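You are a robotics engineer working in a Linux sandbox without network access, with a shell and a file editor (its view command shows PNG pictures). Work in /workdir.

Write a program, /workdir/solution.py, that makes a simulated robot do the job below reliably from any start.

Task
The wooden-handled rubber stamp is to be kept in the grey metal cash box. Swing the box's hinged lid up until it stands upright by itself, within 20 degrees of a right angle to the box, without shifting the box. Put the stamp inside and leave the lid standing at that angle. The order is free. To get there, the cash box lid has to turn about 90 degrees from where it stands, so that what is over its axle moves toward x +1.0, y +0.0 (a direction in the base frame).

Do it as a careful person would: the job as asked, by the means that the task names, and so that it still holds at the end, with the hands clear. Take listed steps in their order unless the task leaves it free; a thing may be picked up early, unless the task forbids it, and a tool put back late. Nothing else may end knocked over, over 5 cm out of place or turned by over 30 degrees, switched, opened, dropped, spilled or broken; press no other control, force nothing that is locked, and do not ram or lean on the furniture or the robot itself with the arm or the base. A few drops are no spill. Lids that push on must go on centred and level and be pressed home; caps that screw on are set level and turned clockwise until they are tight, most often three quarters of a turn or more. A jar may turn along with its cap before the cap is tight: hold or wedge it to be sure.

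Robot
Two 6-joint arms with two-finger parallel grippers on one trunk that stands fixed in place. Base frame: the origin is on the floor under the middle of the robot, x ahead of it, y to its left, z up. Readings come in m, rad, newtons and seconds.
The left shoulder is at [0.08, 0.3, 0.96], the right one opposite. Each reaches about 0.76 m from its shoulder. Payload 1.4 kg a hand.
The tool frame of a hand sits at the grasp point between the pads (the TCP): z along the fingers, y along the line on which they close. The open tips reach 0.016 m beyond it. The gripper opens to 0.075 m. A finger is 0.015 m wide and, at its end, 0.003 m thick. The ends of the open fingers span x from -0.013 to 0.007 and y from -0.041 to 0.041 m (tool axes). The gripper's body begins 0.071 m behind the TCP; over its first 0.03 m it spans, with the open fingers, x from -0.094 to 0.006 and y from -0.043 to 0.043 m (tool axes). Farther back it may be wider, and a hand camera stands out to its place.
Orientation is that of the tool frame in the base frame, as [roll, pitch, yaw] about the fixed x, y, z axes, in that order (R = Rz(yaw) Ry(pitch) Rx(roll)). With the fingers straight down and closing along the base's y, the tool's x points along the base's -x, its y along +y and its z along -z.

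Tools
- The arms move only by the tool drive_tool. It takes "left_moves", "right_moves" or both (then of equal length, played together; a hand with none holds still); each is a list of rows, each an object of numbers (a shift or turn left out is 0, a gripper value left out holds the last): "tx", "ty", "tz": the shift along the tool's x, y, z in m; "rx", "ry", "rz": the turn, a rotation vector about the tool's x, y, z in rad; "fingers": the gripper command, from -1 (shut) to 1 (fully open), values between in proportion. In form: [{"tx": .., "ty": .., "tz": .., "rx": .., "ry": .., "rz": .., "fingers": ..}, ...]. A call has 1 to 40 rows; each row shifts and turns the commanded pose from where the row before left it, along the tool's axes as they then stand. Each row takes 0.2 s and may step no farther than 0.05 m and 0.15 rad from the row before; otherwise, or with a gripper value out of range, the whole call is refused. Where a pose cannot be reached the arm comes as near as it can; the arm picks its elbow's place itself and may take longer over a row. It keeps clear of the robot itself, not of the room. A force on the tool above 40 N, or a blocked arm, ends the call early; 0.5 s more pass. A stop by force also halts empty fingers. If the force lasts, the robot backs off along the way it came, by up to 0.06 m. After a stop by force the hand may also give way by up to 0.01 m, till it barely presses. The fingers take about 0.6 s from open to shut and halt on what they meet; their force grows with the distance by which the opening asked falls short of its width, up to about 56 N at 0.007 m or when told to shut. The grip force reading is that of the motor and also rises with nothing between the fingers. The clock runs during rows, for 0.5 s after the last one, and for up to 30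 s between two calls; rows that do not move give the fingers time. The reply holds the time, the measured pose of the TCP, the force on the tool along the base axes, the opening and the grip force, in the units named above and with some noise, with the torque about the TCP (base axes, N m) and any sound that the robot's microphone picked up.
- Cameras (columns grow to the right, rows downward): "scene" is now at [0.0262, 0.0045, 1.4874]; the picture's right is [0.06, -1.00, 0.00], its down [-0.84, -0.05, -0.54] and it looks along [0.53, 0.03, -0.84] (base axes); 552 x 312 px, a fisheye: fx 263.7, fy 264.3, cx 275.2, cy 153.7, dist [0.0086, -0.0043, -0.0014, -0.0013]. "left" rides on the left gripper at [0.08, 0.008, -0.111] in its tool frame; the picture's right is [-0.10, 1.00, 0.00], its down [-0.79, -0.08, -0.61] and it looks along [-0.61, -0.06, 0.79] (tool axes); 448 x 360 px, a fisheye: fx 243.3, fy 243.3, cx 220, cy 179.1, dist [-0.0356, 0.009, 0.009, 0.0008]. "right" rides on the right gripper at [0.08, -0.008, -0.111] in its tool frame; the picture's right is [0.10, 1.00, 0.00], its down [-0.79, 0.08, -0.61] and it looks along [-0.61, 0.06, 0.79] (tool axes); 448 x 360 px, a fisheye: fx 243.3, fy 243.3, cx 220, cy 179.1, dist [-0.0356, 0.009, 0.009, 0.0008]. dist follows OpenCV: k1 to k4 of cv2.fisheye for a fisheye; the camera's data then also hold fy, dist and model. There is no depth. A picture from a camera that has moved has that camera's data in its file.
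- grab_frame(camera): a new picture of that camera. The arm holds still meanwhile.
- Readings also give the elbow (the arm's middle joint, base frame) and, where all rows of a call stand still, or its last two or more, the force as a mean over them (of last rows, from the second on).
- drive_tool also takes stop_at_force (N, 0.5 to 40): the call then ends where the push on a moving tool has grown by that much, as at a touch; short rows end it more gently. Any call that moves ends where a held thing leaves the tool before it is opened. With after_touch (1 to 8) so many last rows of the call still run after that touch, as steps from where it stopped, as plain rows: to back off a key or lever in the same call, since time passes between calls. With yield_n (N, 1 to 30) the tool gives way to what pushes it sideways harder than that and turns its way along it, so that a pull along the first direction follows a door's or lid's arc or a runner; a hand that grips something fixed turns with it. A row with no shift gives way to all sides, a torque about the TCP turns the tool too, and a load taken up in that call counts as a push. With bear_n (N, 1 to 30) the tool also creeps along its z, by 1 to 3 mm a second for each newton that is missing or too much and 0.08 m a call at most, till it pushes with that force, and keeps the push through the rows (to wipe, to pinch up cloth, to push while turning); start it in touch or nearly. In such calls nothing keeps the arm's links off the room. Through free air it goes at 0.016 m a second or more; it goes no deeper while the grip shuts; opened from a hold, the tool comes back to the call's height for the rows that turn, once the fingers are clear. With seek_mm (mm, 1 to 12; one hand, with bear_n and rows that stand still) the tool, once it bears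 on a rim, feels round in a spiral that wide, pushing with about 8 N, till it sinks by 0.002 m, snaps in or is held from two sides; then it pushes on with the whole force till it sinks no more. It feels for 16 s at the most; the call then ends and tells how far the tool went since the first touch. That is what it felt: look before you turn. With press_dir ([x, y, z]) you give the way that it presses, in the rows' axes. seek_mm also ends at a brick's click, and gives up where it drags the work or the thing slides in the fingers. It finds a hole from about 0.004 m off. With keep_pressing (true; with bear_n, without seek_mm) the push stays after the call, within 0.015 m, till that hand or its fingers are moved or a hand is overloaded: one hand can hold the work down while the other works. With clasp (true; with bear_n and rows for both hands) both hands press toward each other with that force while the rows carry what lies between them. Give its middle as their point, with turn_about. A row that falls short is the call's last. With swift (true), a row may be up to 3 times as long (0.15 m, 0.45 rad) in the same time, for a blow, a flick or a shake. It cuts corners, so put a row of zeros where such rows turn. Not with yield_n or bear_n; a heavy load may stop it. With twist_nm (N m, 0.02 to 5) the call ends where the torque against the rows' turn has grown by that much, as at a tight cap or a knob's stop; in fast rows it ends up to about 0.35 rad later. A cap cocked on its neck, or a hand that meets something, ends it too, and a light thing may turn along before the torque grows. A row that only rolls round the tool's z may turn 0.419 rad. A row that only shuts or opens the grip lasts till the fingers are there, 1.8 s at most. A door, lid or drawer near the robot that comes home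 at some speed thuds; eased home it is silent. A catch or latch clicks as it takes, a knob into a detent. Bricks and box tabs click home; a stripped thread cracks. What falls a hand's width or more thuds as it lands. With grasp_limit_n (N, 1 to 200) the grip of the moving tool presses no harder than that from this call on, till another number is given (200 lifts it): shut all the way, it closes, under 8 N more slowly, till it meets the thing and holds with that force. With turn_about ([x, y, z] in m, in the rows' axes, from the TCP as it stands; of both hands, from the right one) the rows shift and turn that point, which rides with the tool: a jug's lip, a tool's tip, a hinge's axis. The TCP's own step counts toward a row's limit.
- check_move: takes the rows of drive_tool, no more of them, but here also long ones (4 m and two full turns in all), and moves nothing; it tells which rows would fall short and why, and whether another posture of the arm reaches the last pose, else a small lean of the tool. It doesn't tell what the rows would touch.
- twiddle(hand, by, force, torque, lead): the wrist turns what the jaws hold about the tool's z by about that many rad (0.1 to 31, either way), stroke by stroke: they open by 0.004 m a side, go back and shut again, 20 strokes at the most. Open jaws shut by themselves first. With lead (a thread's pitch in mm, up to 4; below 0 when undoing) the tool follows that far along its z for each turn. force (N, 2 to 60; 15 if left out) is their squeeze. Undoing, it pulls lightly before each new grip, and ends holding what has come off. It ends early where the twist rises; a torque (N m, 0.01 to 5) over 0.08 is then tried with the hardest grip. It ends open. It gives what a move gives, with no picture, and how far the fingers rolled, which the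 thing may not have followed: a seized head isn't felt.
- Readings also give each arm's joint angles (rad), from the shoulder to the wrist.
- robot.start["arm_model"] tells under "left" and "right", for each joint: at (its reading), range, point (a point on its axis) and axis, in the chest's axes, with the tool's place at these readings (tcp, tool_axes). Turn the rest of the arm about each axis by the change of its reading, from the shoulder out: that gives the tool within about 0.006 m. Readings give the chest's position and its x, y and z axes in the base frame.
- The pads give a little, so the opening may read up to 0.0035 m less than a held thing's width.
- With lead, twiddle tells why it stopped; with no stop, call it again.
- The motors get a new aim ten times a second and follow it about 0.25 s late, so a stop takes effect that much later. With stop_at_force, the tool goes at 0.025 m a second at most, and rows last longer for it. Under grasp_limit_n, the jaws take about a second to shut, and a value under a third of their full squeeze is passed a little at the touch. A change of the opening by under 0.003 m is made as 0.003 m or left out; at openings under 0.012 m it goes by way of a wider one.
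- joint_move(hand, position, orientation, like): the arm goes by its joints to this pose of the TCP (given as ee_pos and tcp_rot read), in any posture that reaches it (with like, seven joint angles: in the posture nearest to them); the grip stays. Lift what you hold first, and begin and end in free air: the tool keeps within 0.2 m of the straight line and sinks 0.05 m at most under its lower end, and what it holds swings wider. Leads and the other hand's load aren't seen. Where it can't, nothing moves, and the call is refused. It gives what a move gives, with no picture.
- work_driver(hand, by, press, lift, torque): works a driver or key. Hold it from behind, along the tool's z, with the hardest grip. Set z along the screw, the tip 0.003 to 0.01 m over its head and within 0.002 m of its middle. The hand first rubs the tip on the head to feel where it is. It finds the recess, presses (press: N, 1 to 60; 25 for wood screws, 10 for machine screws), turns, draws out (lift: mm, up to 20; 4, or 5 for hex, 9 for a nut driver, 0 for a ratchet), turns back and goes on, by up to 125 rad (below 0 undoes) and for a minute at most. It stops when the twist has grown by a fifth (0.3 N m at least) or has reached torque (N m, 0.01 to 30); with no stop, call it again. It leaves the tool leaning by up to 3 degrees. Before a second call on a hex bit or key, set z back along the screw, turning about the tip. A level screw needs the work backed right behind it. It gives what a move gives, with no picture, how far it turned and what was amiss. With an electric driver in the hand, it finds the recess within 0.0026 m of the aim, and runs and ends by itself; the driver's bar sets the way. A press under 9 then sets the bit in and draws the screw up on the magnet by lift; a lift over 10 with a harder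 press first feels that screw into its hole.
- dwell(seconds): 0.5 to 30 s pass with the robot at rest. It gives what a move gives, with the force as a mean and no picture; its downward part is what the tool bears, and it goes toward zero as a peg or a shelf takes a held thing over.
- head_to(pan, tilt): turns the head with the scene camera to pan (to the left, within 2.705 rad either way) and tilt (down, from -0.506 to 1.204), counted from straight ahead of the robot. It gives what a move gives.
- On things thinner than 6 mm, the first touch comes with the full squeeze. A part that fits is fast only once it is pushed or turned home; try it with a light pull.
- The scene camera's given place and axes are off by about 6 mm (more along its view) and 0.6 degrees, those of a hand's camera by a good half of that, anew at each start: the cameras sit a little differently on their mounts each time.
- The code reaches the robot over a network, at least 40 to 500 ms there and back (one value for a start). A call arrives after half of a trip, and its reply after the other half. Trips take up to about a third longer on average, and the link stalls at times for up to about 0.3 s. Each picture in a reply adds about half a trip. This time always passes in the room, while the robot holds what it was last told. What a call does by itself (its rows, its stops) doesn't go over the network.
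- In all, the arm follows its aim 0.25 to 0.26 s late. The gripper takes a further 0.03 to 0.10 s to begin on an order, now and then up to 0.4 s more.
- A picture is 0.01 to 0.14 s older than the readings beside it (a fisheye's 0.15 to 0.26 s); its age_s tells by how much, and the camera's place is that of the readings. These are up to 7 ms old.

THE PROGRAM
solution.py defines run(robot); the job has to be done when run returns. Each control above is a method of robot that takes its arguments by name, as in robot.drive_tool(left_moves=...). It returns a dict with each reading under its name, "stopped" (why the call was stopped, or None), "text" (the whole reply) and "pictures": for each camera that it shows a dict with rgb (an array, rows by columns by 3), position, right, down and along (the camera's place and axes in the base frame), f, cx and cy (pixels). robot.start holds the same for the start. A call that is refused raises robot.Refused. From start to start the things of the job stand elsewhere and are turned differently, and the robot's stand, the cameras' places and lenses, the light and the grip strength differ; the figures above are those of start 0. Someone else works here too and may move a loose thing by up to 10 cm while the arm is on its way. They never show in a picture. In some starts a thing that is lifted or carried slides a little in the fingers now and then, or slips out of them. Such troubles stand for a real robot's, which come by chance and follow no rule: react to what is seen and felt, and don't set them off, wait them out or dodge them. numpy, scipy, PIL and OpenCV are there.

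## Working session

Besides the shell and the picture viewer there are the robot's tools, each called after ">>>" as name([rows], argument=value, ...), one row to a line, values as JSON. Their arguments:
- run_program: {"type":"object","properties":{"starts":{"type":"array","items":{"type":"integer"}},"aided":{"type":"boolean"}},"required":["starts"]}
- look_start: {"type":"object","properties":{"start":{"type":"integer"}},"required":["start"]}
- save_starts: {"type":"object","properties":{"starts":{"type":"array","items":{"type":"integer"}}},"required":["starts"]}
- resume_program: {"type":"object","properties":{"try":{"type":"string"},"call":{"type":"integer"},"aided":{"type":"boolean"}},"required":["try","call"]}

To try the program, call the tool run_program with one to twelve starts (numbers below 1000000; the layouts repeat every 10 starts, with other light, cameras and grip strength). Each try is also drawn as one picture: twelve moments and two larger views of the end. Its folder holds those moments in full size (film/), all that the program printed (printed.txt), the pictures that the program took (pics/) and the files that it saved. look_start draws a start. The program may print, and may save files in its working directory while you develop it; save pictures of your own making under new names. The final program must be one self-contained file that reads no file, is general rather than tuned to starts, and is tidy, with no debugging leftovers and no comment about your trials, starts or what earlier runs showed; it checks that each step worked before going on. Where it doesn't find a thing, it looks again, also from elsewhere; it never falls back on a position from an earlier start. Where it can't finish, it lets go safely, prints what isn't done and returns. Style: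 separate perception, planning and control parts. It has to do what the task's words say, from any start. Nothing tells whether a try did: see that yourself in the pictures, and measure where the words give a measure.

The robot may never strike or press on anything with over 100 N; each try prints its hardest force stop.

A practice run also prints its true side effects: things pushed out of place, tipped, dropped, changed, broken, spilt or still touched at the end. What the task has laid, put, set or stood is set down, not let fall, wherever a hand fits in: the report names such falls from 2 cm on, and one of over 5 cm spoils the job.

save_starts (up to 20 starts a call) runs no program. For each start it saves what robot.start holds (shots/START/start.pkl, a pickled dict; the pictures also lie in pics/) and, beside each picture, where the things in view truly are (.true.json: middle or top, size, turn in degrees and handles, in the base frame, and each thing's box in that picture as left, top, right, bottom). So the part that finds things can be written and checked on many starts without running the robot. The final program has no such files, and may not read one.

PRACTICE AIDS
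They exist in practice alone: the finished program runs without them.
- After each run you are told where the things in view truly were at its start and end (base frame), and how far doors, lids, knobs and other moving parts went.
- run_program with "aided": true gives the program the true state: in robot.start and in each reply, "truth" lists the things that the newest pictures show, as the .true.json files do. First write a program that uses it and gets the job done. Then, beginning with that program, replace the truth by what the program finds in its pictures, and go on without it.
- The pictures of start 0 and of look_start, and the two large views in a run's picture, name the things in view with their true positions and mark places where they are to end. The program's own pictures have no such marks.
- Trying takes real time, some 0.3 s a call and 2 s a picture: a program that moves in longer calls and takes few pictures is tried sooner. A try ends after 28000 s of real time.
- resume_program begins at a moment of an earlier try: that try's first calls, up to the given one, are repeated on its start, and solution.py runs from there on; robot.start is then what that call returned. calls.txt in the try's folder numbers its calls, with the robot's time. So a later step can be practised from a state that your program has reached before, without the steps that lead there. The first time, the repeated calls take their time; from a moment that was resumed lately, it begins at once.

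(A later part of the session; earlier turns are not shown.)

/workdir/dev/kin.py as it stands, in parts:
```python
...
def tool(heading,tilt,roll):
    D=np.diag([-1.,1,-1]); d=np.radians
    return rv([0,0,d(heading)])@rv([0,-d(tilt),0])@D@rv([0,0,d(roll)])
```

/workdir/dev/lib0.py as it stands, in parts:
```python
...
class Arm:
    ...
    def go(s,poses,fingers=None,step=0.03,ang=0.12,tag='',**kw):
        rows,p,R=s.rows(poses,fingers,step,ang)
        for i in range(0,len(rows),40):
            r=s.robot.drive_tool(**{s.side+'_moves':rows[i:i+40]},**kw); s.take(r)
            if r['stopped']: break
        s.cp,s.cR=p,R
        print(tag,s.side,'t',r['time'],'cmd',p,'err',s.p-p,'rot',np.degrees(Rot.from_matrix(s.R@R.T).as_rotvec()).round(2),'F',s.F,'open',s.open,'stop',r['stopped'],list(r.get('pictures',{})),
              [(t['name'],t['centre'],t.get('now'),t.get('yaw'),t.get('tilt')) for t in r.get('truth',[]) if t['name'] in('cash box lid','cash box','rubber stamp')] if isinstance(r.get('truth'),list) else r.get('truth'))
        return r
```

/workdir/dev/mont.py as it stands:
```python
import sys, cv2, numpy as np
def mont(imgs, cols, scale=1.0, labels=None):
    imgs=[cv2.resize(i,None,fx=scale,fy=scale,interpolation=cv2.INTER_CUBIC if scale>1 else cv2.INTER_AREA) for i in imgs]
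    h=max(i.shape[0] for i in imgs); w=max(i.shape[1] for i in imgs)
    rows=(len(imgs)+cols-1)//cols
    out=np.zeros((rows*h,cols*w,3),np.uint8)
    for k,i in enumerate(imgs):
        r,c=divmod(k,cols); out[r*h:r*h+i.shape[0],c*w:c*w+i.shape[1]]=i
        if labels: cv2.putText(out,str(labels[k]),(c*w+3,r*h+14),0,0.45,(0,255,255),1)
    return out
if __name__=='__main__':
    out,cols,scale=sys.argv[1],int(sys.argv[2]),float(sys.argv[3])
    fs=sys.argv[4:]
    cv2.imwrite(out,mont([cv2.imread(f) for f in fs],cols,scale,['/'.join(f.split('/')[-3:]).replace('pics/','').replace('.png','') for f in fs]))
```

>>> run_program(starts=[0], aided=true)

```text
start 0: the program ran to its end; ended at 21 s after 21 calls; force stops 0; side effects: none; picture: runs/003_start0/film.png
truly, at the start (base frame, m): cash box lid middle [0.598, 0.1, 0.836], turned to -0.0 degrees (shut 0.0, open 105.0); rubber stamp middle [0.695, -0.129, 0.799], turned -28.0 degrees; cash box middle [0.6, 0.1, 0.786], turned -90.0 degrees; job card middle [0.795, 0.45, 0.76], turned -90.0 degrees
truly, at the end (base frame, m): cash box lid middle [0.598, 0.1, 0.836], turned to -0.0 degrees (shut 0.0, open 105.0); rubber stamp middle [0.695, -0.129, 0.799], turned -28.0 degrees; cash box middle [0.6, 0.1, 0.786], turned -90.0 degrees; opened phone middle [0.988, -0.121, 0.768], turned -78.0 degrees; phone main board middle [0.84, 0.21, 0.761], turned -78.0 degrees; tweezers leg middle [1.016, -0.258, 0.767], turned to -0.0 degrees (shut 0.0, open 5.0)
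truly, parts that move: cash box lid turns from 0 (shut) to 105 (open) degrees: -0 at the start, -0 to -0 on the way, -0 at the end; tweezers leg turns from 0 (shut) to 5 (open) degrees: -0 at the start, -0 to -0 on the way, -0 at the end
 None), ('rubber stamp', [0.695, -0.129, 0.799], None, -28.0, 0), ('cash box', [0.6, 0.1, 0.786], None, -90.0, 0)]
 left t 6.6 cmd [0.45 0.12 0.86] err [-0.0035  0.0006 -0.0009] rot [0.11 0.18 0.3 ] F [-3.2  2.1  4.1] open 0.0751 stop None [] [('cash box lid', [0.598, 0.1, 0.836], -0.0, None, None), ('rubber stamp', [0.695, -0.129, 0.799], None, -28.0, 0), ('cash box', [0.6, 0.1, 0.786], None, -90.0, 0)]
 left t 7.5 cmd [0.47 0.1  0.85] err [-0.0028  0.0004  0.0006] rot [-0.11  0.42 -0.1 ] F [-2.5  3.6  3.2] open 0.0751 stop None [] [('cash box lid', [0.598, 0.1, 0.836], -0.0, None, None), ('rubber stamp', [0.695, -0.129, 0.799], None, -28.0, 0), ('cash box', [0.6, 0.1, 0.786], None, -90.0, 0)]
 left t 9.3 cmd [0.47 0.1  0.85] err [-0.0021 -0.0001  0.0004] rot [ 0.    0.2  -0.22] F [-1.1  1.4  1.5] open 0.0009 stop None [] [('cash box lid', [0.598, 0.1, 0.836], -0.0, None, None), ('rubber stamp', [0.695, -0.129, 0.799], None, -28.0, 0), ('cash box', [0.6, 0.1, 0.786], None, -90.0, 0)]
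 left t 10.4 cmd [0.475 0.12  0.81 ] err [-0.0024  0.0001  0.0019] rot [ 0.23 -0.01  0.3 ] F [-1.   0.7  6.3] open 0.0009 stop None [] [('cash box lid', [0.598, 0.1, 0.836], -0.0, None, None), ('rubber stamp', [0.695, -0.129, 0.799], None, -28.0, 0), ('cash box', [0.6, 0.1, 0.786], None, -90.0, 0)]
 left t 11.7 cmd [0.475 0.06  0.8  ] err [0.0014 0.0022 0.0047] rot [-0.61 -0.51  0.5 ] F [-1.1  1.2  1.9] open 0.0009 stop None [] [('cash box lid', [0.598, 0.1, 0.836], -0.0, None, None), ('rubber stamp', [0.695, -0.129, 0.799], None, -28.0, 0), ('cash box', [0.6, 0.1, 0.786], None, -90.0, 0)]
 right t 15.3 cmd [ 0.44 -0.16  0.82] err [-0.004   0.0004  0.0014] rot [-0.16  0.31 -0.43] F [-6.2 -1.   0.7] open 0.0751 stop None [] [('cash box lid', [0.598, 0.1, 0.836], -0.0, None, None), ('rubber stamp', [0.695, -0.129, 0.799], None, -28.0, 0), ('cash box', [0.6, 0.1, 0.786], None, -90.0, 0)]
 right t 18.8 cmd [ 0.55 -0.18  0.9 ] err [-0.0027 -0.0009  0.002 ] rot [-0.14  0.27  0.22] F [-8.  -2.  -1.1] open 0.0751 stop None [] [('cash box lid', [0.598, 0.1, 0.836], -0.0, None, None), ('rubber stamp', [0.695, -0.129, 0.799], None, -28.0, 0), ('cash box', [0.6, 0.1, 0.786], None, -90.0, 0)]
 right t 20.5 cmd [ 0.63  -0.147  0.87 ] err [ 0.0001 -0.0004  0.0054] rot [-0.15  0.05 -0.  ] F [1.  0.1 0.2] open 0.0751 stop None [] [('cash box lid', [0.598, 0.1, 0.836], -0.0, None, None), ('rubber stamp', [0.695, -0.129, 0.799], None, -28.0, 0), ('cash box', [0.6, 0.1, 0.786], None, -90.0, 0)]
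```

```bash
cd /workdir; ls runs/003_start0/pics/*.png; python3 - <<'E'
import sys,glob; sys.path.insert(0,'dev')
from mont import *
def g(f,gam=0.7):
    return (255*(cv2.imread(f)/255.)**gam).astype(np.uint8)
fs=sorted(glob.glob('runs/003_start0/pics/*left.png'))[1:]
cv2.imwrite('view/a.png',mont([np.rot90(g(f),1).copy() for f in fs],3,1.5,[f[-12:] for f in fs]))
fs=sorted(glob.glob('runs/003_start0/pics/*right.png'))[1:]
cv2.imwrite('view/b.png',mont([np.rot90(g(f),2).copy() for f in fs],3,1.4,[f[-12:] for f in fs]))
E
```

```text
runs/003_start0/pics/000_left.png
runs/003_start0/pics/000_right.png
runs/003_start0/pics/000_scene.png
runs/003_start0/pics/004_left.png
runs/003_start0/pics/005_scene.png
runs/003_start0/pics/007_left.png
runs/003_start0/pics/009_left.png
runs/003_start0/pics/011_left.png
runs/003_start0/pics/013_left.png
runs/003_start0/pics/016_left.png
runs/003_start0/pics/018_right.png
runs/003_start0/pics/021_right.png
runs/003_start0/pics/023_right.png
runs/003_start0/pics/024_scene.png
```

View /workdir/view/a.png

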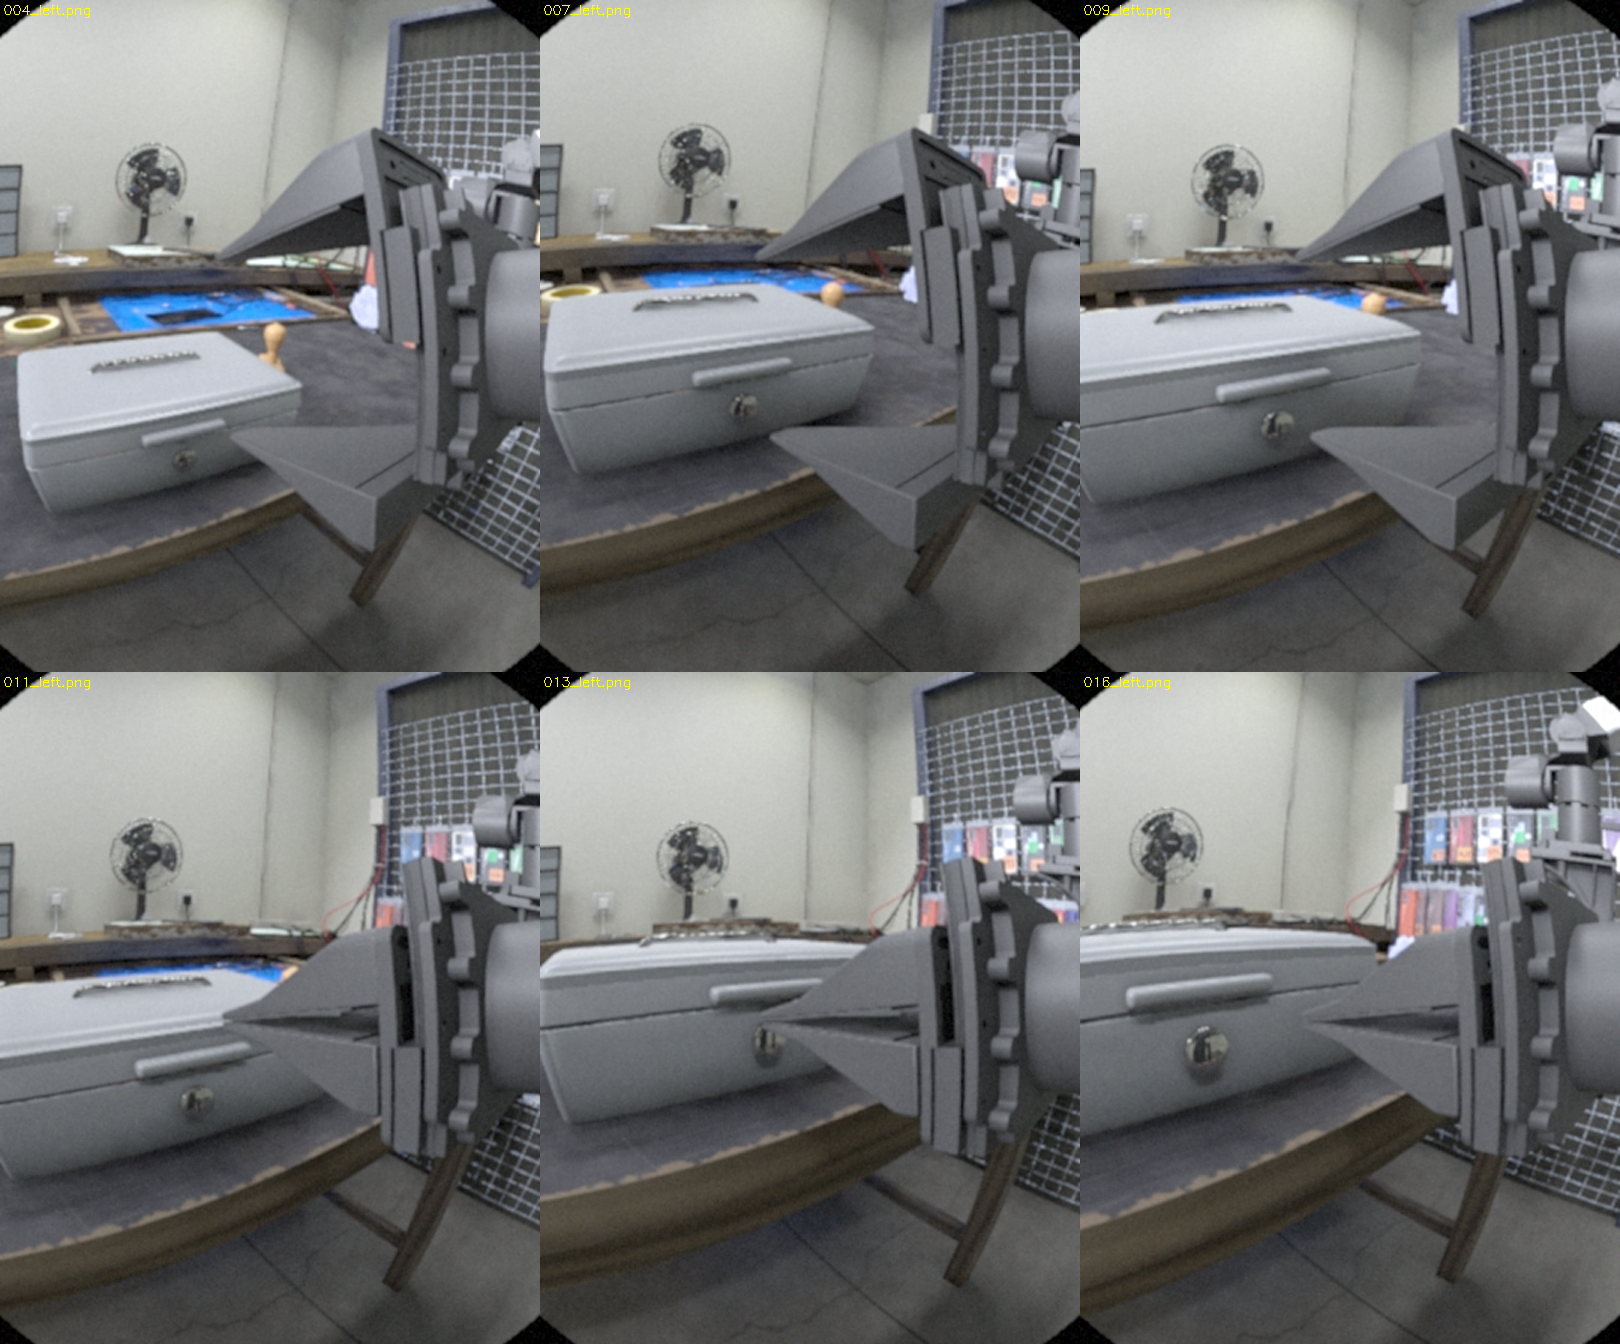

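View /workdir/view/b.png

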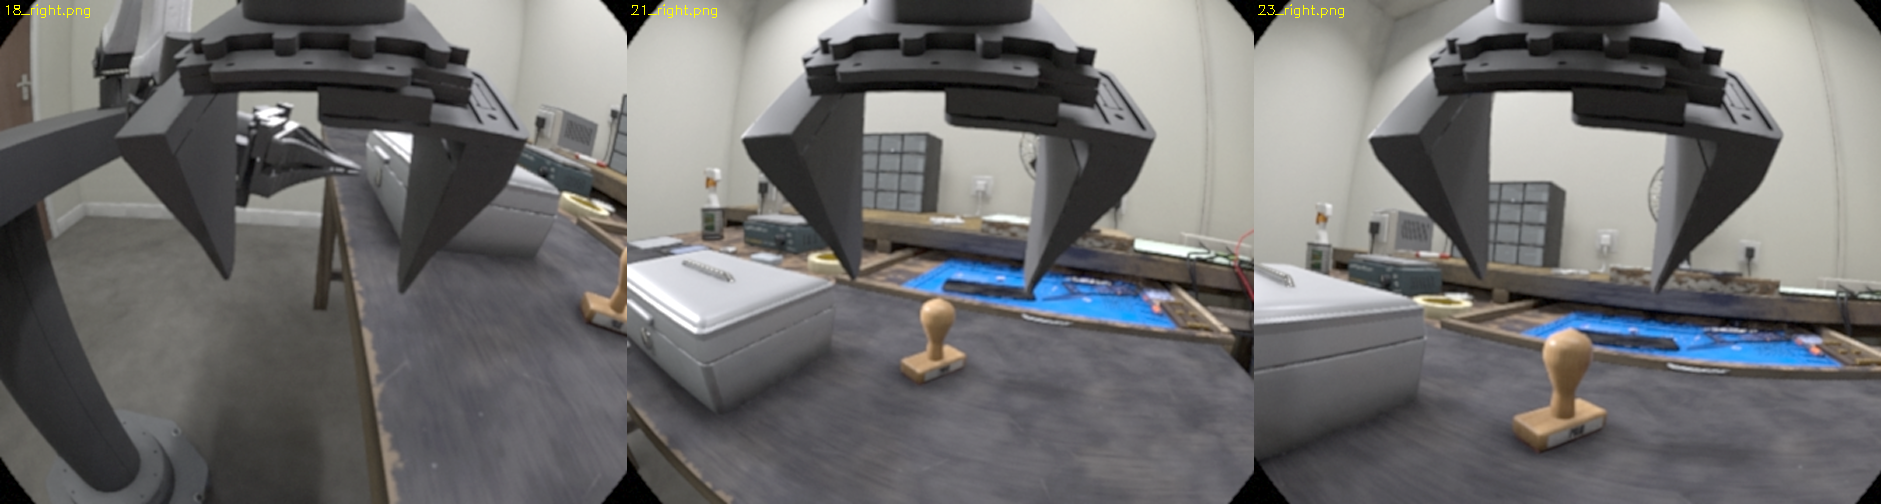

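```bash
cd /workdir; cat > dev/cam.py <<'E'
import numpy as np, cv2, json
from scipy.spatial.transform import Rotation as Rot
class Cam:
    def __init__(s,p):
        s.rgb=p['rgb']; s.pos=np.array(p['position'],float)
        U,_,V=np.linalg.svd(np.array([p['right'],p['down'],p['along']],float).T); s.R=U@V
        s.f=np.array([p['f'],p.get('fy',p['f'])]); s.c=np.array([p['cx'],p['cy']]); s.k=np.array(p['dist'])
    def pix(s,X):
        r=np.hypot(X[...,0],X[...,1])+1e-12; th=np.arctan2(r,X[...,2]); t2=th*th
        d=th*(1+t2*(s.k[0]+t2*(s.k[1]+t2*(s.k[2]+t2*s.k[3]))))
        return X[...,:2]*(d/r)[...,None]*s.f+s.c
    def proj(s,P): return s.pix((np.asarray(P)-s.pos)@s.R)
    def ray(s,uv):
        m=(np.asarray(uv,float)-s.c)/s.f; d=np.linalg.norm(m,axis=-1)+1e-12; th=d.copy()
        for _ in range(10):
            t2=th*th; th=d/(1+t2*(s.k[0]+t2*(s.k[1]+t2*(s.k[2]+t2*s.k[3]))))
        return np.concatenate([m*(np.sin(th)/d)[...,None],np.cos(th)[...,None]],-1)@s.R.T
def loadp(f):
    p=json.load(open(f[:-4]+'.json')); p['rgb']=cv2.imread(f)[:,:,::-1].copy(); return p
def load(f): return Cam(loadp(f))
def zoom(f,x0,y0,x1,y1,s,gam=0.7,grid=20):
    im=cv2.imread(f)[y0:y1,x0:x1]; im=(255*(im/255.)**gam).astype(np.uint8)
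    im=cv2.resize(im,None,fx=s,fy=s,interpolation=cv2.INTER_CUBIC)
    for x in range(-(-x0//grid)*grid,x1,grid):
        X=int((x-x0+.5)*s); cv2.putText(im,str(x),(X-10,10),0,0.35,(0,255,255))
        for y in range(-(-y0//grid)*grid,y1,grid):
            Y=int((y-y0+.5)*s); cv2.circle(im,(X,Y),1,(0,255,255),-1); cv2.putText(im,str(y),(0,Y+3),0,0.35,(0,255,255))
    return im
E
python3 - <<'E'
import sys,glob; sys.path.insert(0,'dev')
from mont import *; from cam import *
d='runs/003_start0/pics/'
cv2.imwrite('view/a.png',mont([zoom(d+'004_left.png',95,0,240,215,5,1),zoom(d+'007_left.png',120,0,270,230,5,1)],2))
cv2.imwrite('view/b.png',mont([np.rot90(zoom(d+'021_right.png',290,50,448,190,5,1,1000),2).copy(),np.rot90(zoom(d+'016_left.png',160,0,290,180,5,1,1000),1).copy()],2))
E
```

```text
(no output)
```

View /workdir/view/a.png

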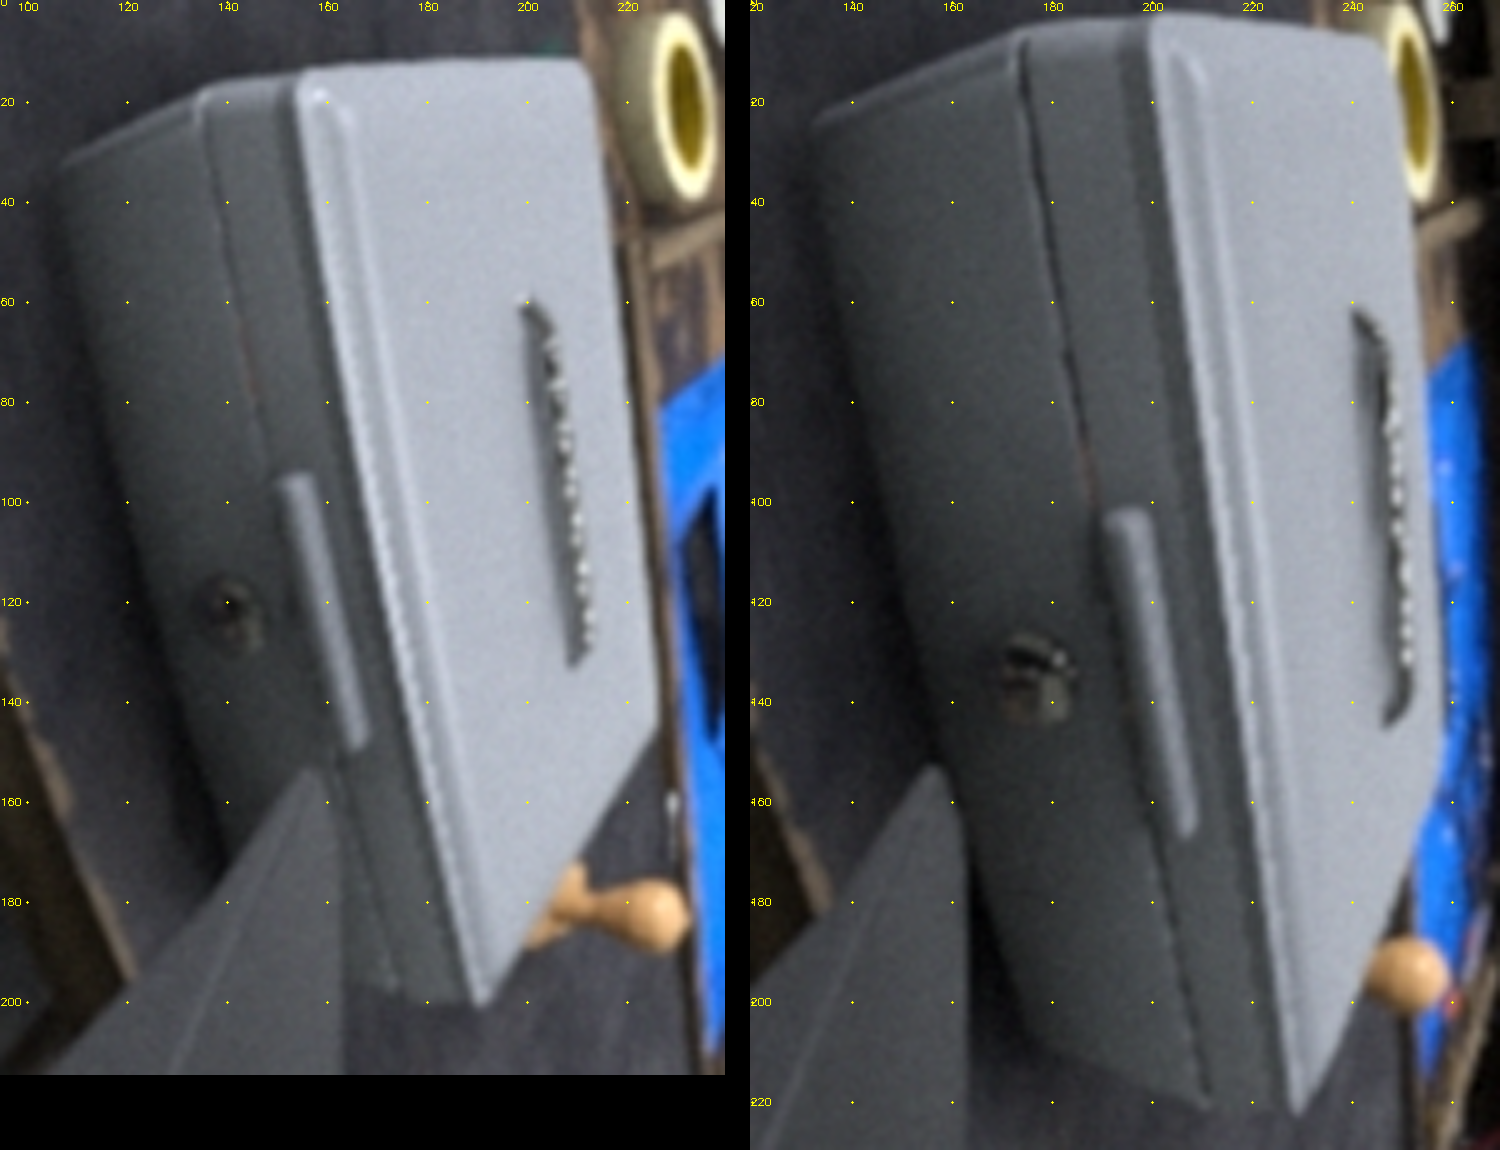

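View /workdir/view/b.png

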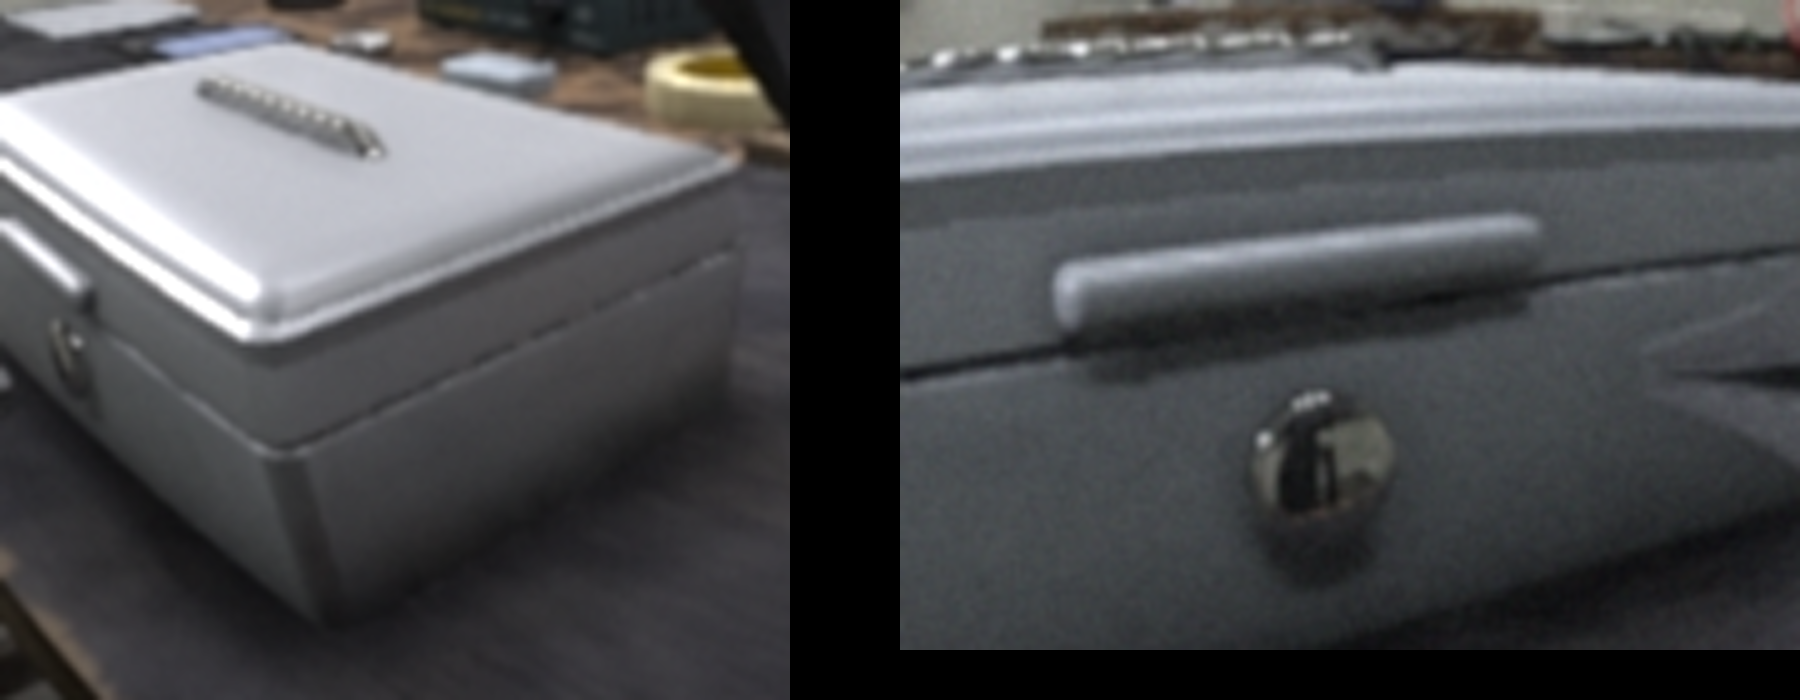

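```bash
cd /workdir; python3 - <<'E'
import sys,glob; sys.path.insert(0,'dev')
from mont import *; from cam import *
from scipy.optimize import least_squares
np.set_printoptions(precision=4,suppress=True,linewidth=170)
d='runs/003_start0/pics/'
obs={'004':dict(tl=(155,14),tr=(190,201),bl=(213,12),br=(226,146),sl=(135,18),sr=(173,198),fl=(106,32),ll=(152,95),lr=(165,150),lock=(141,122),hl=(199,59),hr=(209,133)),
'007':dict(tl=(199.5,4),tr=(228,222),bl=(248,8),br=(258,157),sl=(173.5,6.5),sr=(211,221),fl=(132,24),ll=(193,102),lr=(206,167),lock=(177,135.5),hl=(241,62),hr=(247,145))}
cams={k:load(d+k+'_left.png') for k in obs}
def model(m):
    zt,lw,lz,hw,hz,lpz=m
    return dict(tl=(.516,.224,zt),tr=(.516,-.024,zt),bl=(.684,.224,zt+.002),br=(.684,-.024,zt+.002),sl=(.517,.224,.8135),sr=(.517,-.024,.8135),fl=(.517,.224,.76),ll=(.511,.1+lw,lpz),lr=(.511,.1-lw,lpz),lock=(.513,.1,lz),hl=(.6,.1+hw,hz),hr=(.6,.1-hw,hz))
def res(x):
    M=model(x[12:]); r=[]
    for i,k in enumerate(obs):
        c=cams[k]; R=Rot.from_rotvec(x[6*i:6*i+3]).as_matrix()@c.R; p=c.pos+x[6*i+3:6*i+6]
        for n,uv in obs[k].items(): r+=list(c.pix((np.array(M[n])-p)@R)-uv)
    return np.array(r)
s=least_squares(res,np.r_[np.zeros(12),.835,.035,.8,.05,.845,.82],x_scale=.01)
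print(s.x[12:],s.fun.round(1))
for i,k in enumerate(obs):
    c=cams[k]; w=s.x[6*i:6*i+3]; dp=s.x[6*i+3:6*i+6]
    tcp=c.R[:,2]*0.137
    print(k,np.degrees(w),dp,'tcp err',dp+np.cross(w,tcp))
E
```

```text
[0.8369 0.0359 0.794  0.0568 0.8429 0.8211] [-0.8  0.9 -1.   0.7  0.7  1.5  0.3 -1.2  1.9  1.4  2.1  0.6 -3.2 -1.9  0.4 -1.1 -0.7 -1.   0.3 -0.2  0.5  0.5 -0.5 -0.1 -0.1  0.2  0.4  1.8  0.8  2.4  0.5 -1.4  1.7
  2.6  0.5 -0.9 -3.7 -2.1  1.1 -0.5 -0.9 -0.2 -0.2 -1.3 -0.2 -0.5  0.2  0.1]
004 [ 0.4821 -1.1339  1.0803] [-0.0238  0.0005  0.0143] tcp err [-0.0213  0.0027  0.0155]
007 [ 1.148  -0.7815  0.7943] [-0.0242 -0.0005  0.0156] tcp err [-0.0224  0.0017  0.0153]
```

```bash
cd /workdir; python3 - <<'E'
s=open('dev/lib0.py').read()
i=s.index("        print(tag")
s=s[:i]+'''        T={t['name']:t for t in r.get('truth',[])}
        print(tag,s.side[0],r['time'],'cmd',p,'err',(1e3*(s.p-p)).round(1),'rot',np.degrees(Rot.from_matrix(s.R@R.T).as_rotvec()).round(1),'F',s.F,'op',s.open,r['stopped'],
              'lid',T.get('cash box lid',{}).get('now'),'box',T.get('cash box',{}).get('centre'),T.get('cash box',{}).get('yaw'),*([T.get('rubber stamp',{}).get(k) for k in('centre','yaw','tilt')] if s.side=='right' else []))
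        return r
'''
open('dev/lib0.py','w').write(s)
E
cat > dev/e1.py <<'E'
def run(robot):
    L=Arm(robot,'left'); R=Arm(robot,'right')
    r=robot.head_to(pan=0.0,tilt=0.9)
    g=lambda c: robot.grab_frame(camera=c)
    bx,by=0.6,0.1
    err=np.array([-0.022,0.002,0.015])
    def tip(p,t=75):
        Q=tool(0,t,90); return (np.array(p)-Q@np.array([-0.003,-0.0375,0.016])-err,Q)
    r=L.go([((0.40,0.25,0.96),tool(0,30,30)),((0.42,by+0.02,0.92),tool(0,70,90))],fingers=1)
    L.go([tip((0.48,0.078,0.807))]*3); g('left')
    L.go([tip((0.50,0.078,0.807))]*3); g('left')
    for x in np.arange(0.506,0.545,0.003):
        r=L.go([tip((x,0.078,0.807))]*2)
        if [t for t in r['truth'] if t['name']=='cash box'][0]['centre'][0]>0.6015: break
    g('left')
    for z in np.arange(0.812,0.85,0.005):
        L.go([tip((x-0.004,0.078,z))]*2)
    g('left')
    L.go([tip((x-0.004,0.078,0.825))]*2)
    L.go([tip((x-0.04,0.078,0.825))]*2)
    g('left')
E
cat dev/kin.py dev/lib0.py dev/e1.py > solution.py
```

```text
(no output)
```

>>> run_program(starts=[0], aided=true)

```text
start 0: the program ran to its end; ended at 23 s after 23 calls; force stops 0; side effects: none; picture: runs/004_start0/film.png
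truly, at the start (base frame, m): cash box lid middle [0.598, 0.1, 0.836], turned to -0.0 degrees (shut 0.0, open 105.0); rubber stamp middle [0.695, -0.129, 0.799], turned -28.0 degrees; cash box middle [0.6, 0.1, 0.786], turned -90.0 degrees; job card middle [0.795, 0.45, 0.76], turned -90.0 degrees
truly, at the end (base frame, m): cash box lid middle [0.6, 0.1, 0.836], turned to -0.0 degrees (shut 0.0, open 105.0); rubber stamp middle [0.695, -0.129, 0.799], turned -28.0 degrees; cash box middle [0.602, 0.1, 0.786], turned -90.0 degrees; phone main board middle [0.84, 0.21, 0.761], turned -78.0 degrees
truly, parts that move: cash box lid turns from 0 (shut) to 105 (open) degrees: -0 at the start, -0 to 0.3 on the way, -0 at the end
4  2.9] rot [-0.9 -0.1  0. ] F [0.1 0.1 3.4] op 0.0751 None lid -0.0 box [0.6, 0.1, 0.786] -90.0
 l 7.3 cmd [0.4963 0.079  0.8324] err [-2.   0.4  1.1] rot [-0.1  0.4  0.3] F [-1.8  1.4  2.3] op 0.0751 None lid -0.0 box [0.6, 0.1, 0.786] -90.0
 l 8.5 cmd [0.5163 0.079  0.8324] err [-1.7 -0.5  5.4] rot [-0.8 -0.4  0.3] F [-2.5  2.3  2. ] op 0.0751 None lid -0.0 box [0.6, 0.1, 0.786] -90.0
 l 9.7 cmd [0.5223 0.079  0.8324] err [-3.9 -2.   4.3] rot [-0.5 -0.2  0.2] F [-4.5  2.5  3.7] op 0.0751 None lid -0.0 box [0.6, 0.1, 0.786] -90.0
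 l 10.7 cmd [0.5253 0.079  0.8324] err [-6.  -2.2  3.2] rot [-0.1  0.1  0.1] F [-5.2  2.3  4.8] op 0.0751 None lid -0.0 box [0.6, 0.1, 0.786] -90.0
 l 11.7 cmd [0.5283 0.079  0.8324] err [-8.4 -3.   1.9] rot [0.2 0.4 0. ] F [-7.4  1.8  4.2] op 0.0751 None lid -0.0 box [0.601, 0.1, 0.786] -90.0
 l 12.7 cmd [0.5313 0.079  0.8324] err [-9.3 -4.1  0.3] rot [ 0.7  0.7 -0.1] F [-6.3 -0.7  3.9] op 0.0751 None lid -0.0 box [0.602, 0.1, 0.786] -90.0
 l 13.7 cmd [0.5273 0.079  0.8374] err [-5.5 -4.  -4.3] rot [ 0.7  0.6 -0.1] F [-2.1 -2.1 -0.9] op 0.0751 None lid -0.0 box [0.602, 0.1, 0.786] -90.0
 l 14.7 cmd [0.5273 0.079  0.8424] err [-5.5 -3.5 -9.1] rot [ 0.7  0.9 -0.4] F [-1.2 -3.2 -3.5] op 0.0751 None lid -0.0 box [0.602, 0.1, 0.786] -90.0
 l 15.7 cmd [0.5273 0.079  0.8474] err [ -5.4  -2.7 -12.9] rot [ 0.9  1.3 -0.6] F [ 0.2 -3.1 -3.8] op 0.0751 None lid -0.0 box [0.602, 0.1, 0.786] -90.0
 l 16.6 cmd [0.5273 0.079  0.8524] err [ -5.3  -1.8 -15. ] rot [ 1.   1.8 -0.8] F [ 2.3 -3.3 -5.1] op 0.0751 None lid -0.0 box [0.602, 0.1, 0.786] -90.0
 l 17.7 cmd [0.5273 0.079  0.8574] err [ -5.7  -1.3 -17.1] rot [ 1.   1.9 -0.7] F [ 0.5 -2.8 -4.5] op 0.0751 None lid -0.0 box [0.602, 0.1, 0.786] -90.0
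 l 18.7 cmd [0.5273 0.079  0.8624] err [ -5.7  -0.5 -19.1] rot [ 1.3  2.4 -0.8] F [ 0.2 -2.6 -4.1] op 0.0751 None lid -0.0 box [0.602, 0.1, 0.786] -90.0
 l 19.7 cmd [0.5273 0.079  0.8674] err [ -6.1  -0.2 -19.4] rot [ 1.3  2.7 -0.8] F [ 2.7 -4.4 -6.3] op 0.0751 None lid -0.0 box [0.602, 0.1, 0.786] -90.0
 l 20.6 cmd [0.5273 0.079  0.8724] err [ -6.3  -0.2 -21.1] rot [ 1.4  2.8 -0.8] F [ 2.2 -2.7 -6.3] op 0.0751 None lid 0.3 box [0.602, 0.1, 0.786] -90.0
 l 21.7 cmd [0.5273 0.079  0.8504] err [-6.4 -0.4 -2.1] rot [ 0.6  1.3 -0.2] F [-6.3  1.7  4.6] op 0.0751 None lid -0.0 box [0.602, 0.1, 0.786] -90.0
 l 22.9 cmd [0.4913 0.079  0.8504] err [-0.8  1.2 -8.2] rot [ 0.9  1.  -0.3] F [ 3.4 -1.6 -3.3] op 0.0751 None lid -0.0 box [0.602, 0.1, 0.786] -90.0
```

```bash
cd /workdir; cat > dev/show.py <<'E'
import sys,glob; sys.path.insert(0,'dev')
from mont import *
def g(f,gam=0.7):
    return (255*(cv2.imread(f)/255.)**gam).astype(np.uint8)
run,cam,cols,scale=sys.argv[1],sys.argv[2],int(sys.argv[3]),float(sys.argv[4])
fs=sorted(glob.glob(f'runs/{run}*/pics/*{cam}.png'))[1:]
if len(sys.argv)>5 and sys.argv[5]!='-': fs=eval('fs'+sys.argv[5])
k={'left':1,'right':2,'scene':0}[cam]
ims=[np.rot90(g(f),k).copy() for f in fs]
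if len(sys.argv)>6: ims=[eval('i'+sys.argv[6]) for i in ims]
cv2.imwrite('view/a.png',mont(ims,cols,scale,[f.split('/')[-1] for f in fs]))
E
python3 dev/show.py 004 left 3 2.2 - [140:330,0:220]
```

```text
(no output)
```

View /workdir/view/a.png

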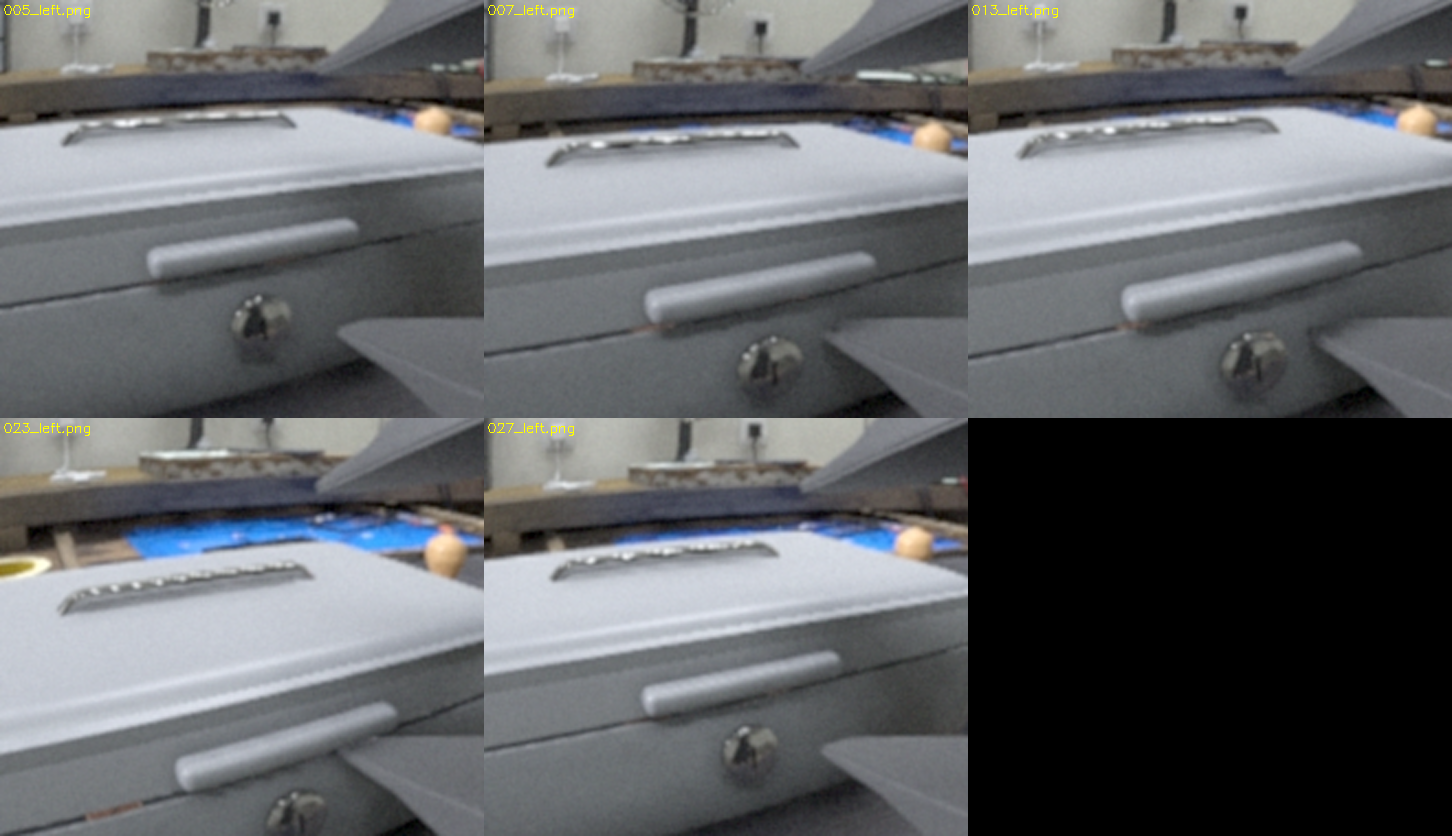

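```bash
cd /workdir; cat > dev/e1.py <<'E'
def run(robot):
    L=Arm(robot,'left'); R=Arm(robot,'right')
    r=robot.head_to(pan=0.0,tilt=0.9)
    g=lambda c: robot.grab_frame(camera=c)
    bx,by=0.6,0.1
    err=np.array([-0.010,0.002,0.012])
    def tip(p,t=75):
        Q=tool(0,t,90); return (np.array(p)-Q@np.array([-0.003,-0.0375,0.016])-err,Q)
    def arc(a,r=0.168): a=np.radians(a); return (0.686-r*np.cos(a),0.078,0.814+r*np.sin(a))
    r=L.go([((0.40,0.25,0.96),tool(0,30,30)),((0.42,by+0.02,0.92),tool(0,70,90))],fingers=1)
    L.go([tip((0.48,0.078,0.80))]*3)
    L.go([tip((0.505,0.078,0.80))]*3)
    L.go([tip((0.519,0.078,0.80))]*3)
    L.go([tip((0.519,0.078,0.85))]*2,step=0.008)
    L.go([tip((0.520,0.078,0.87))]*2,step=0.008); g('left')
    L.go([tip((0.526,0.078,0.89))]*2,step=0.008); g('left')
    L.go([tip((0.526,0.078,0.845))]*2,step=0.008); g('left')
    L.go([tip((0.526,0.078,0.83))]*2,step=0.008); g('left')
E
cat dev/kin.py dev/lib0.py dev/e1.py > solution.py
```

```text
(no output)
```

>>> run_program(starts=[0], aided=true)

```text
start 0: the program ran to its end; ended at 18 s after 14 calls; force stops 0; side effects: cash box is still touched; picture: runs/005_start0/film.png
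truly, at the start (base frame, m): cash box lid middle [0.598, 0.1, 0.836], turned to -0.0 degrees (shut 0.0, open 105.0); rubber stamp middle [0.695, -0.129, 0.799], turned -28.0 degrees; cash box middle [0.6, 0.1, 0.786], turned -90.0 degrees; job card middle [0.795, 0.45, 0.76], turned -90.0 degrees
truly, at the end (base frame, m): cash box lid middle [0.599, 0.1, 0.836], turned to -0.0 degrees (shut 0.0, open 105.0); rubber stamp middle [0.695, -0.129, 0.799], turned -28.0 degrees; cash box middle [0.601, 0.1, 0.786], turned -90.0 degrees; coin middle [0.581, 0.15, 0.765], turned -90.0 degrees; phone main board middle [0.84, 0.21, 0.761], turned -78.0 degrees
truly, parts that move: cash box lid turns from 0 (shut) to 105 (open) degrees: -0 at the start, -0 to 14 on the way, -0 at the end
 l 5.3 cmd [0.42 0.12 0.92] err [-0.8 -0.4  2. ] rot [-0.5  0.   0. ] F [-0.2  0.4  0.3] op 0.0751 None lid -0.0 box [0.6, 0.1, 0.786] -90.0
 l 7.0 cmd [0.4843 0.079  0.8284] err [-1.5  0.1  0.2] rot [-0.1  0.4  0.3] F [-1.8  1.3  2.5] op 0.0751 None lid -0.0 box [0.6, 0.1, 0.786] -90.0
 l 8.2 cmd [0.5093 0.079  0.8284] err [-1.4 -0.8  4.8] rot [-0.8 -0.3  0.3] F [-2.2  1.5  1.9] op 0.0751 None lid -0.0 box [0.6, 0.1, 0.786] -90.0
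 l 9.4 cmd [0.5233 0.079  0.8284] err [-3.7 -1.5  1.8] rot [-0.1 -0.1  0.1] F [-3.3  1.6  1.8] op 0.0751 None lid -0.0 box [0.601, 0.1, 0.786] -90.0
 l 11.6 cmd [0.5233 0.079  0.8784] err [ -6.4   0.8 -22.1] rot [ 1.7  2.8 -0.7] F [ 2.6 -2.3 -5.2] op 0.0751 None lid 1.7 box [0.601, 0.1, 0.786] -90.0
 l 12.9 cmd [0.5243 0.079  0.8984] err [ -5.5   1.2 -21.6] rot [ 1.6  2.7 -0.6] F [-0.9 -2.1 -6.1] op 0.0751 None lid 8.5 box [0.601, 0.1, 0.786] -90.0
 l 14.4 cmd [0.5303 0.079  0.9184] err [ -7.8   1.2 -24.8] rot [ 1.9  3.2 -0.5] F [-0.6 -1.7 -4.9] op 0.0751 None lid 13.9 box [0.601, 0.1, 0.786] -90.0
 l 16.5 cmd [0.5303 0.079  0.8734] err [ -9.2   0.4 -14.8] rot [ 1.9  3.2 -0.6] F [-3.4 -0.7  1.2] op 0.0751 None lid 3.0 box [0.601, 0.1, 0.786] -90.0
 l 17.7 cmd [0.5303 0.079  0.8584] err [-9.3  0.3 -9.8] rot [ 1.6  2.7 -0.6] F [-5.5  0.6  2.1] op 0.0751 None lid -0.0 box [0.601, 0.1, 0.786] -90.0
```

```bash
cd /workdir; python3 dev/show.py 005 left 4 1.6 - [100:380,0:260]
```

```text
(no output)
```

View /workdir/view/a.png

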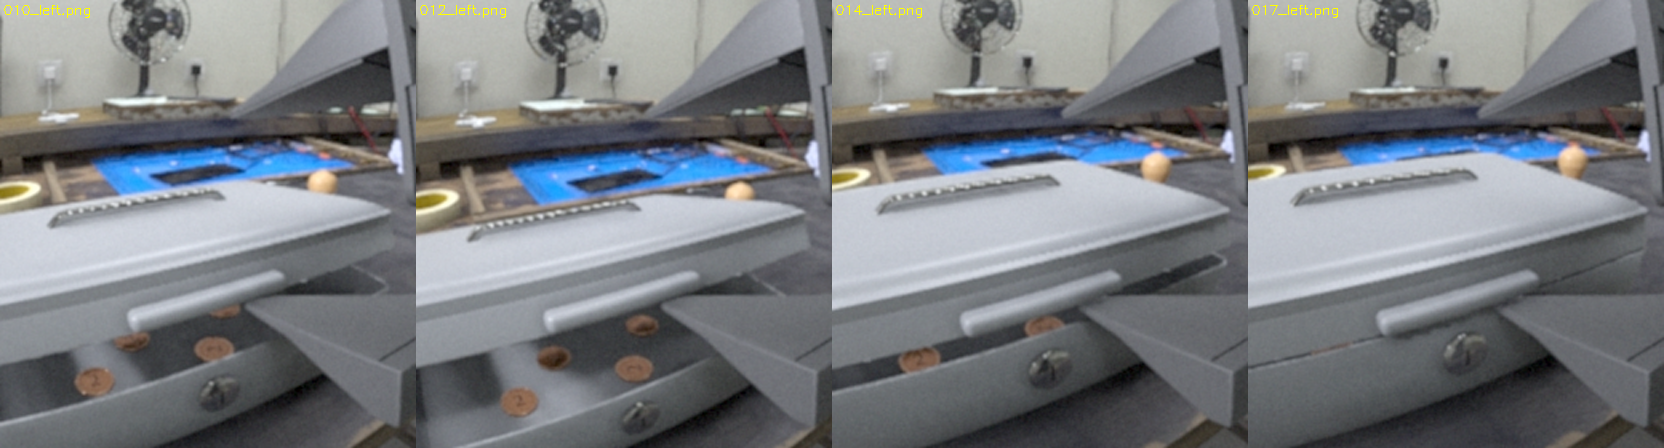

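```bash
cd /workdir; cat > dev/e1.py <<'E'
def run(robot):
    L=Arm(robot,'left'); R=Arm(robot,'right')
    r=robot.head_to(pan=0.0,tilt=0.9)
    g=lambda c: robot.grab_frame(camera=c)
    bx,by=0.6,0.1
    err=np.array([-0.010,0.002,0.012])
    def tip(p,t=55):
        Q=tool(0,t,90); return (np.array(p)-Q@np.array([-0.003,-0.0375,0.016])-err,Q)
    def arc(a,r=0.145): a=np.radians(a); return (0.686-r*np.cos(a),0.078,0.814+r*np.sin(a)+0.02*max(0,np.cos(a)))
    r=L.go([((0.40,0.25,0.96),tool(0,30,30)),((0.42,by+0.02,0.92),tool(0,60,90))],fingers=1)
    L.go([tip((0.47,0.078,0.80))]*3); g('left')
    L.go([tip((0.500,0.078,0.80))]*3)
    L.go([tip((0.517,0.078,0.80))]*3); g('left')
    L.go([tip((0.526,0.078,0.84))]*2,step=0.008)
    L.go([tip((0.530,0.078,0.87))]*2,step=0.008); g('left')
    L.go([tip((0.540,0.078,0.868))]*2,step=0.004)
    L.go([tip((0.550,0.078,0.866))]*2,step=0.004)
    L.go([tip((0.558,0.078,0.866))]*2,step=0.004); g('left')
    for a,t in [(20,58),(30,62),(45,68),(60,74),(70,78),(78,80),(84,80),(90,80),(96,80),(102,80)]:
        r=L.go([tip(arc(a),t)]*2,step=0.008)
        if a in(30,60,78,90,102): g('left')
        if 'sound' in r['text'] or 'hear' in r['text']: print(r['text'])
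    L.go([tip((0.58,0.078,0.95),75)]); g('left')
    L.go([tip((0.45,0.078,0.92),65)]); g('left')
    L.go([((0.36,0.33,0.96),tool(0,40,60))]); r=g('scene'); print(r['truth'])
E
cat dev/kin.py dev/lib0.py dev/e1.py > solution.py
```

```text
(no output)
```

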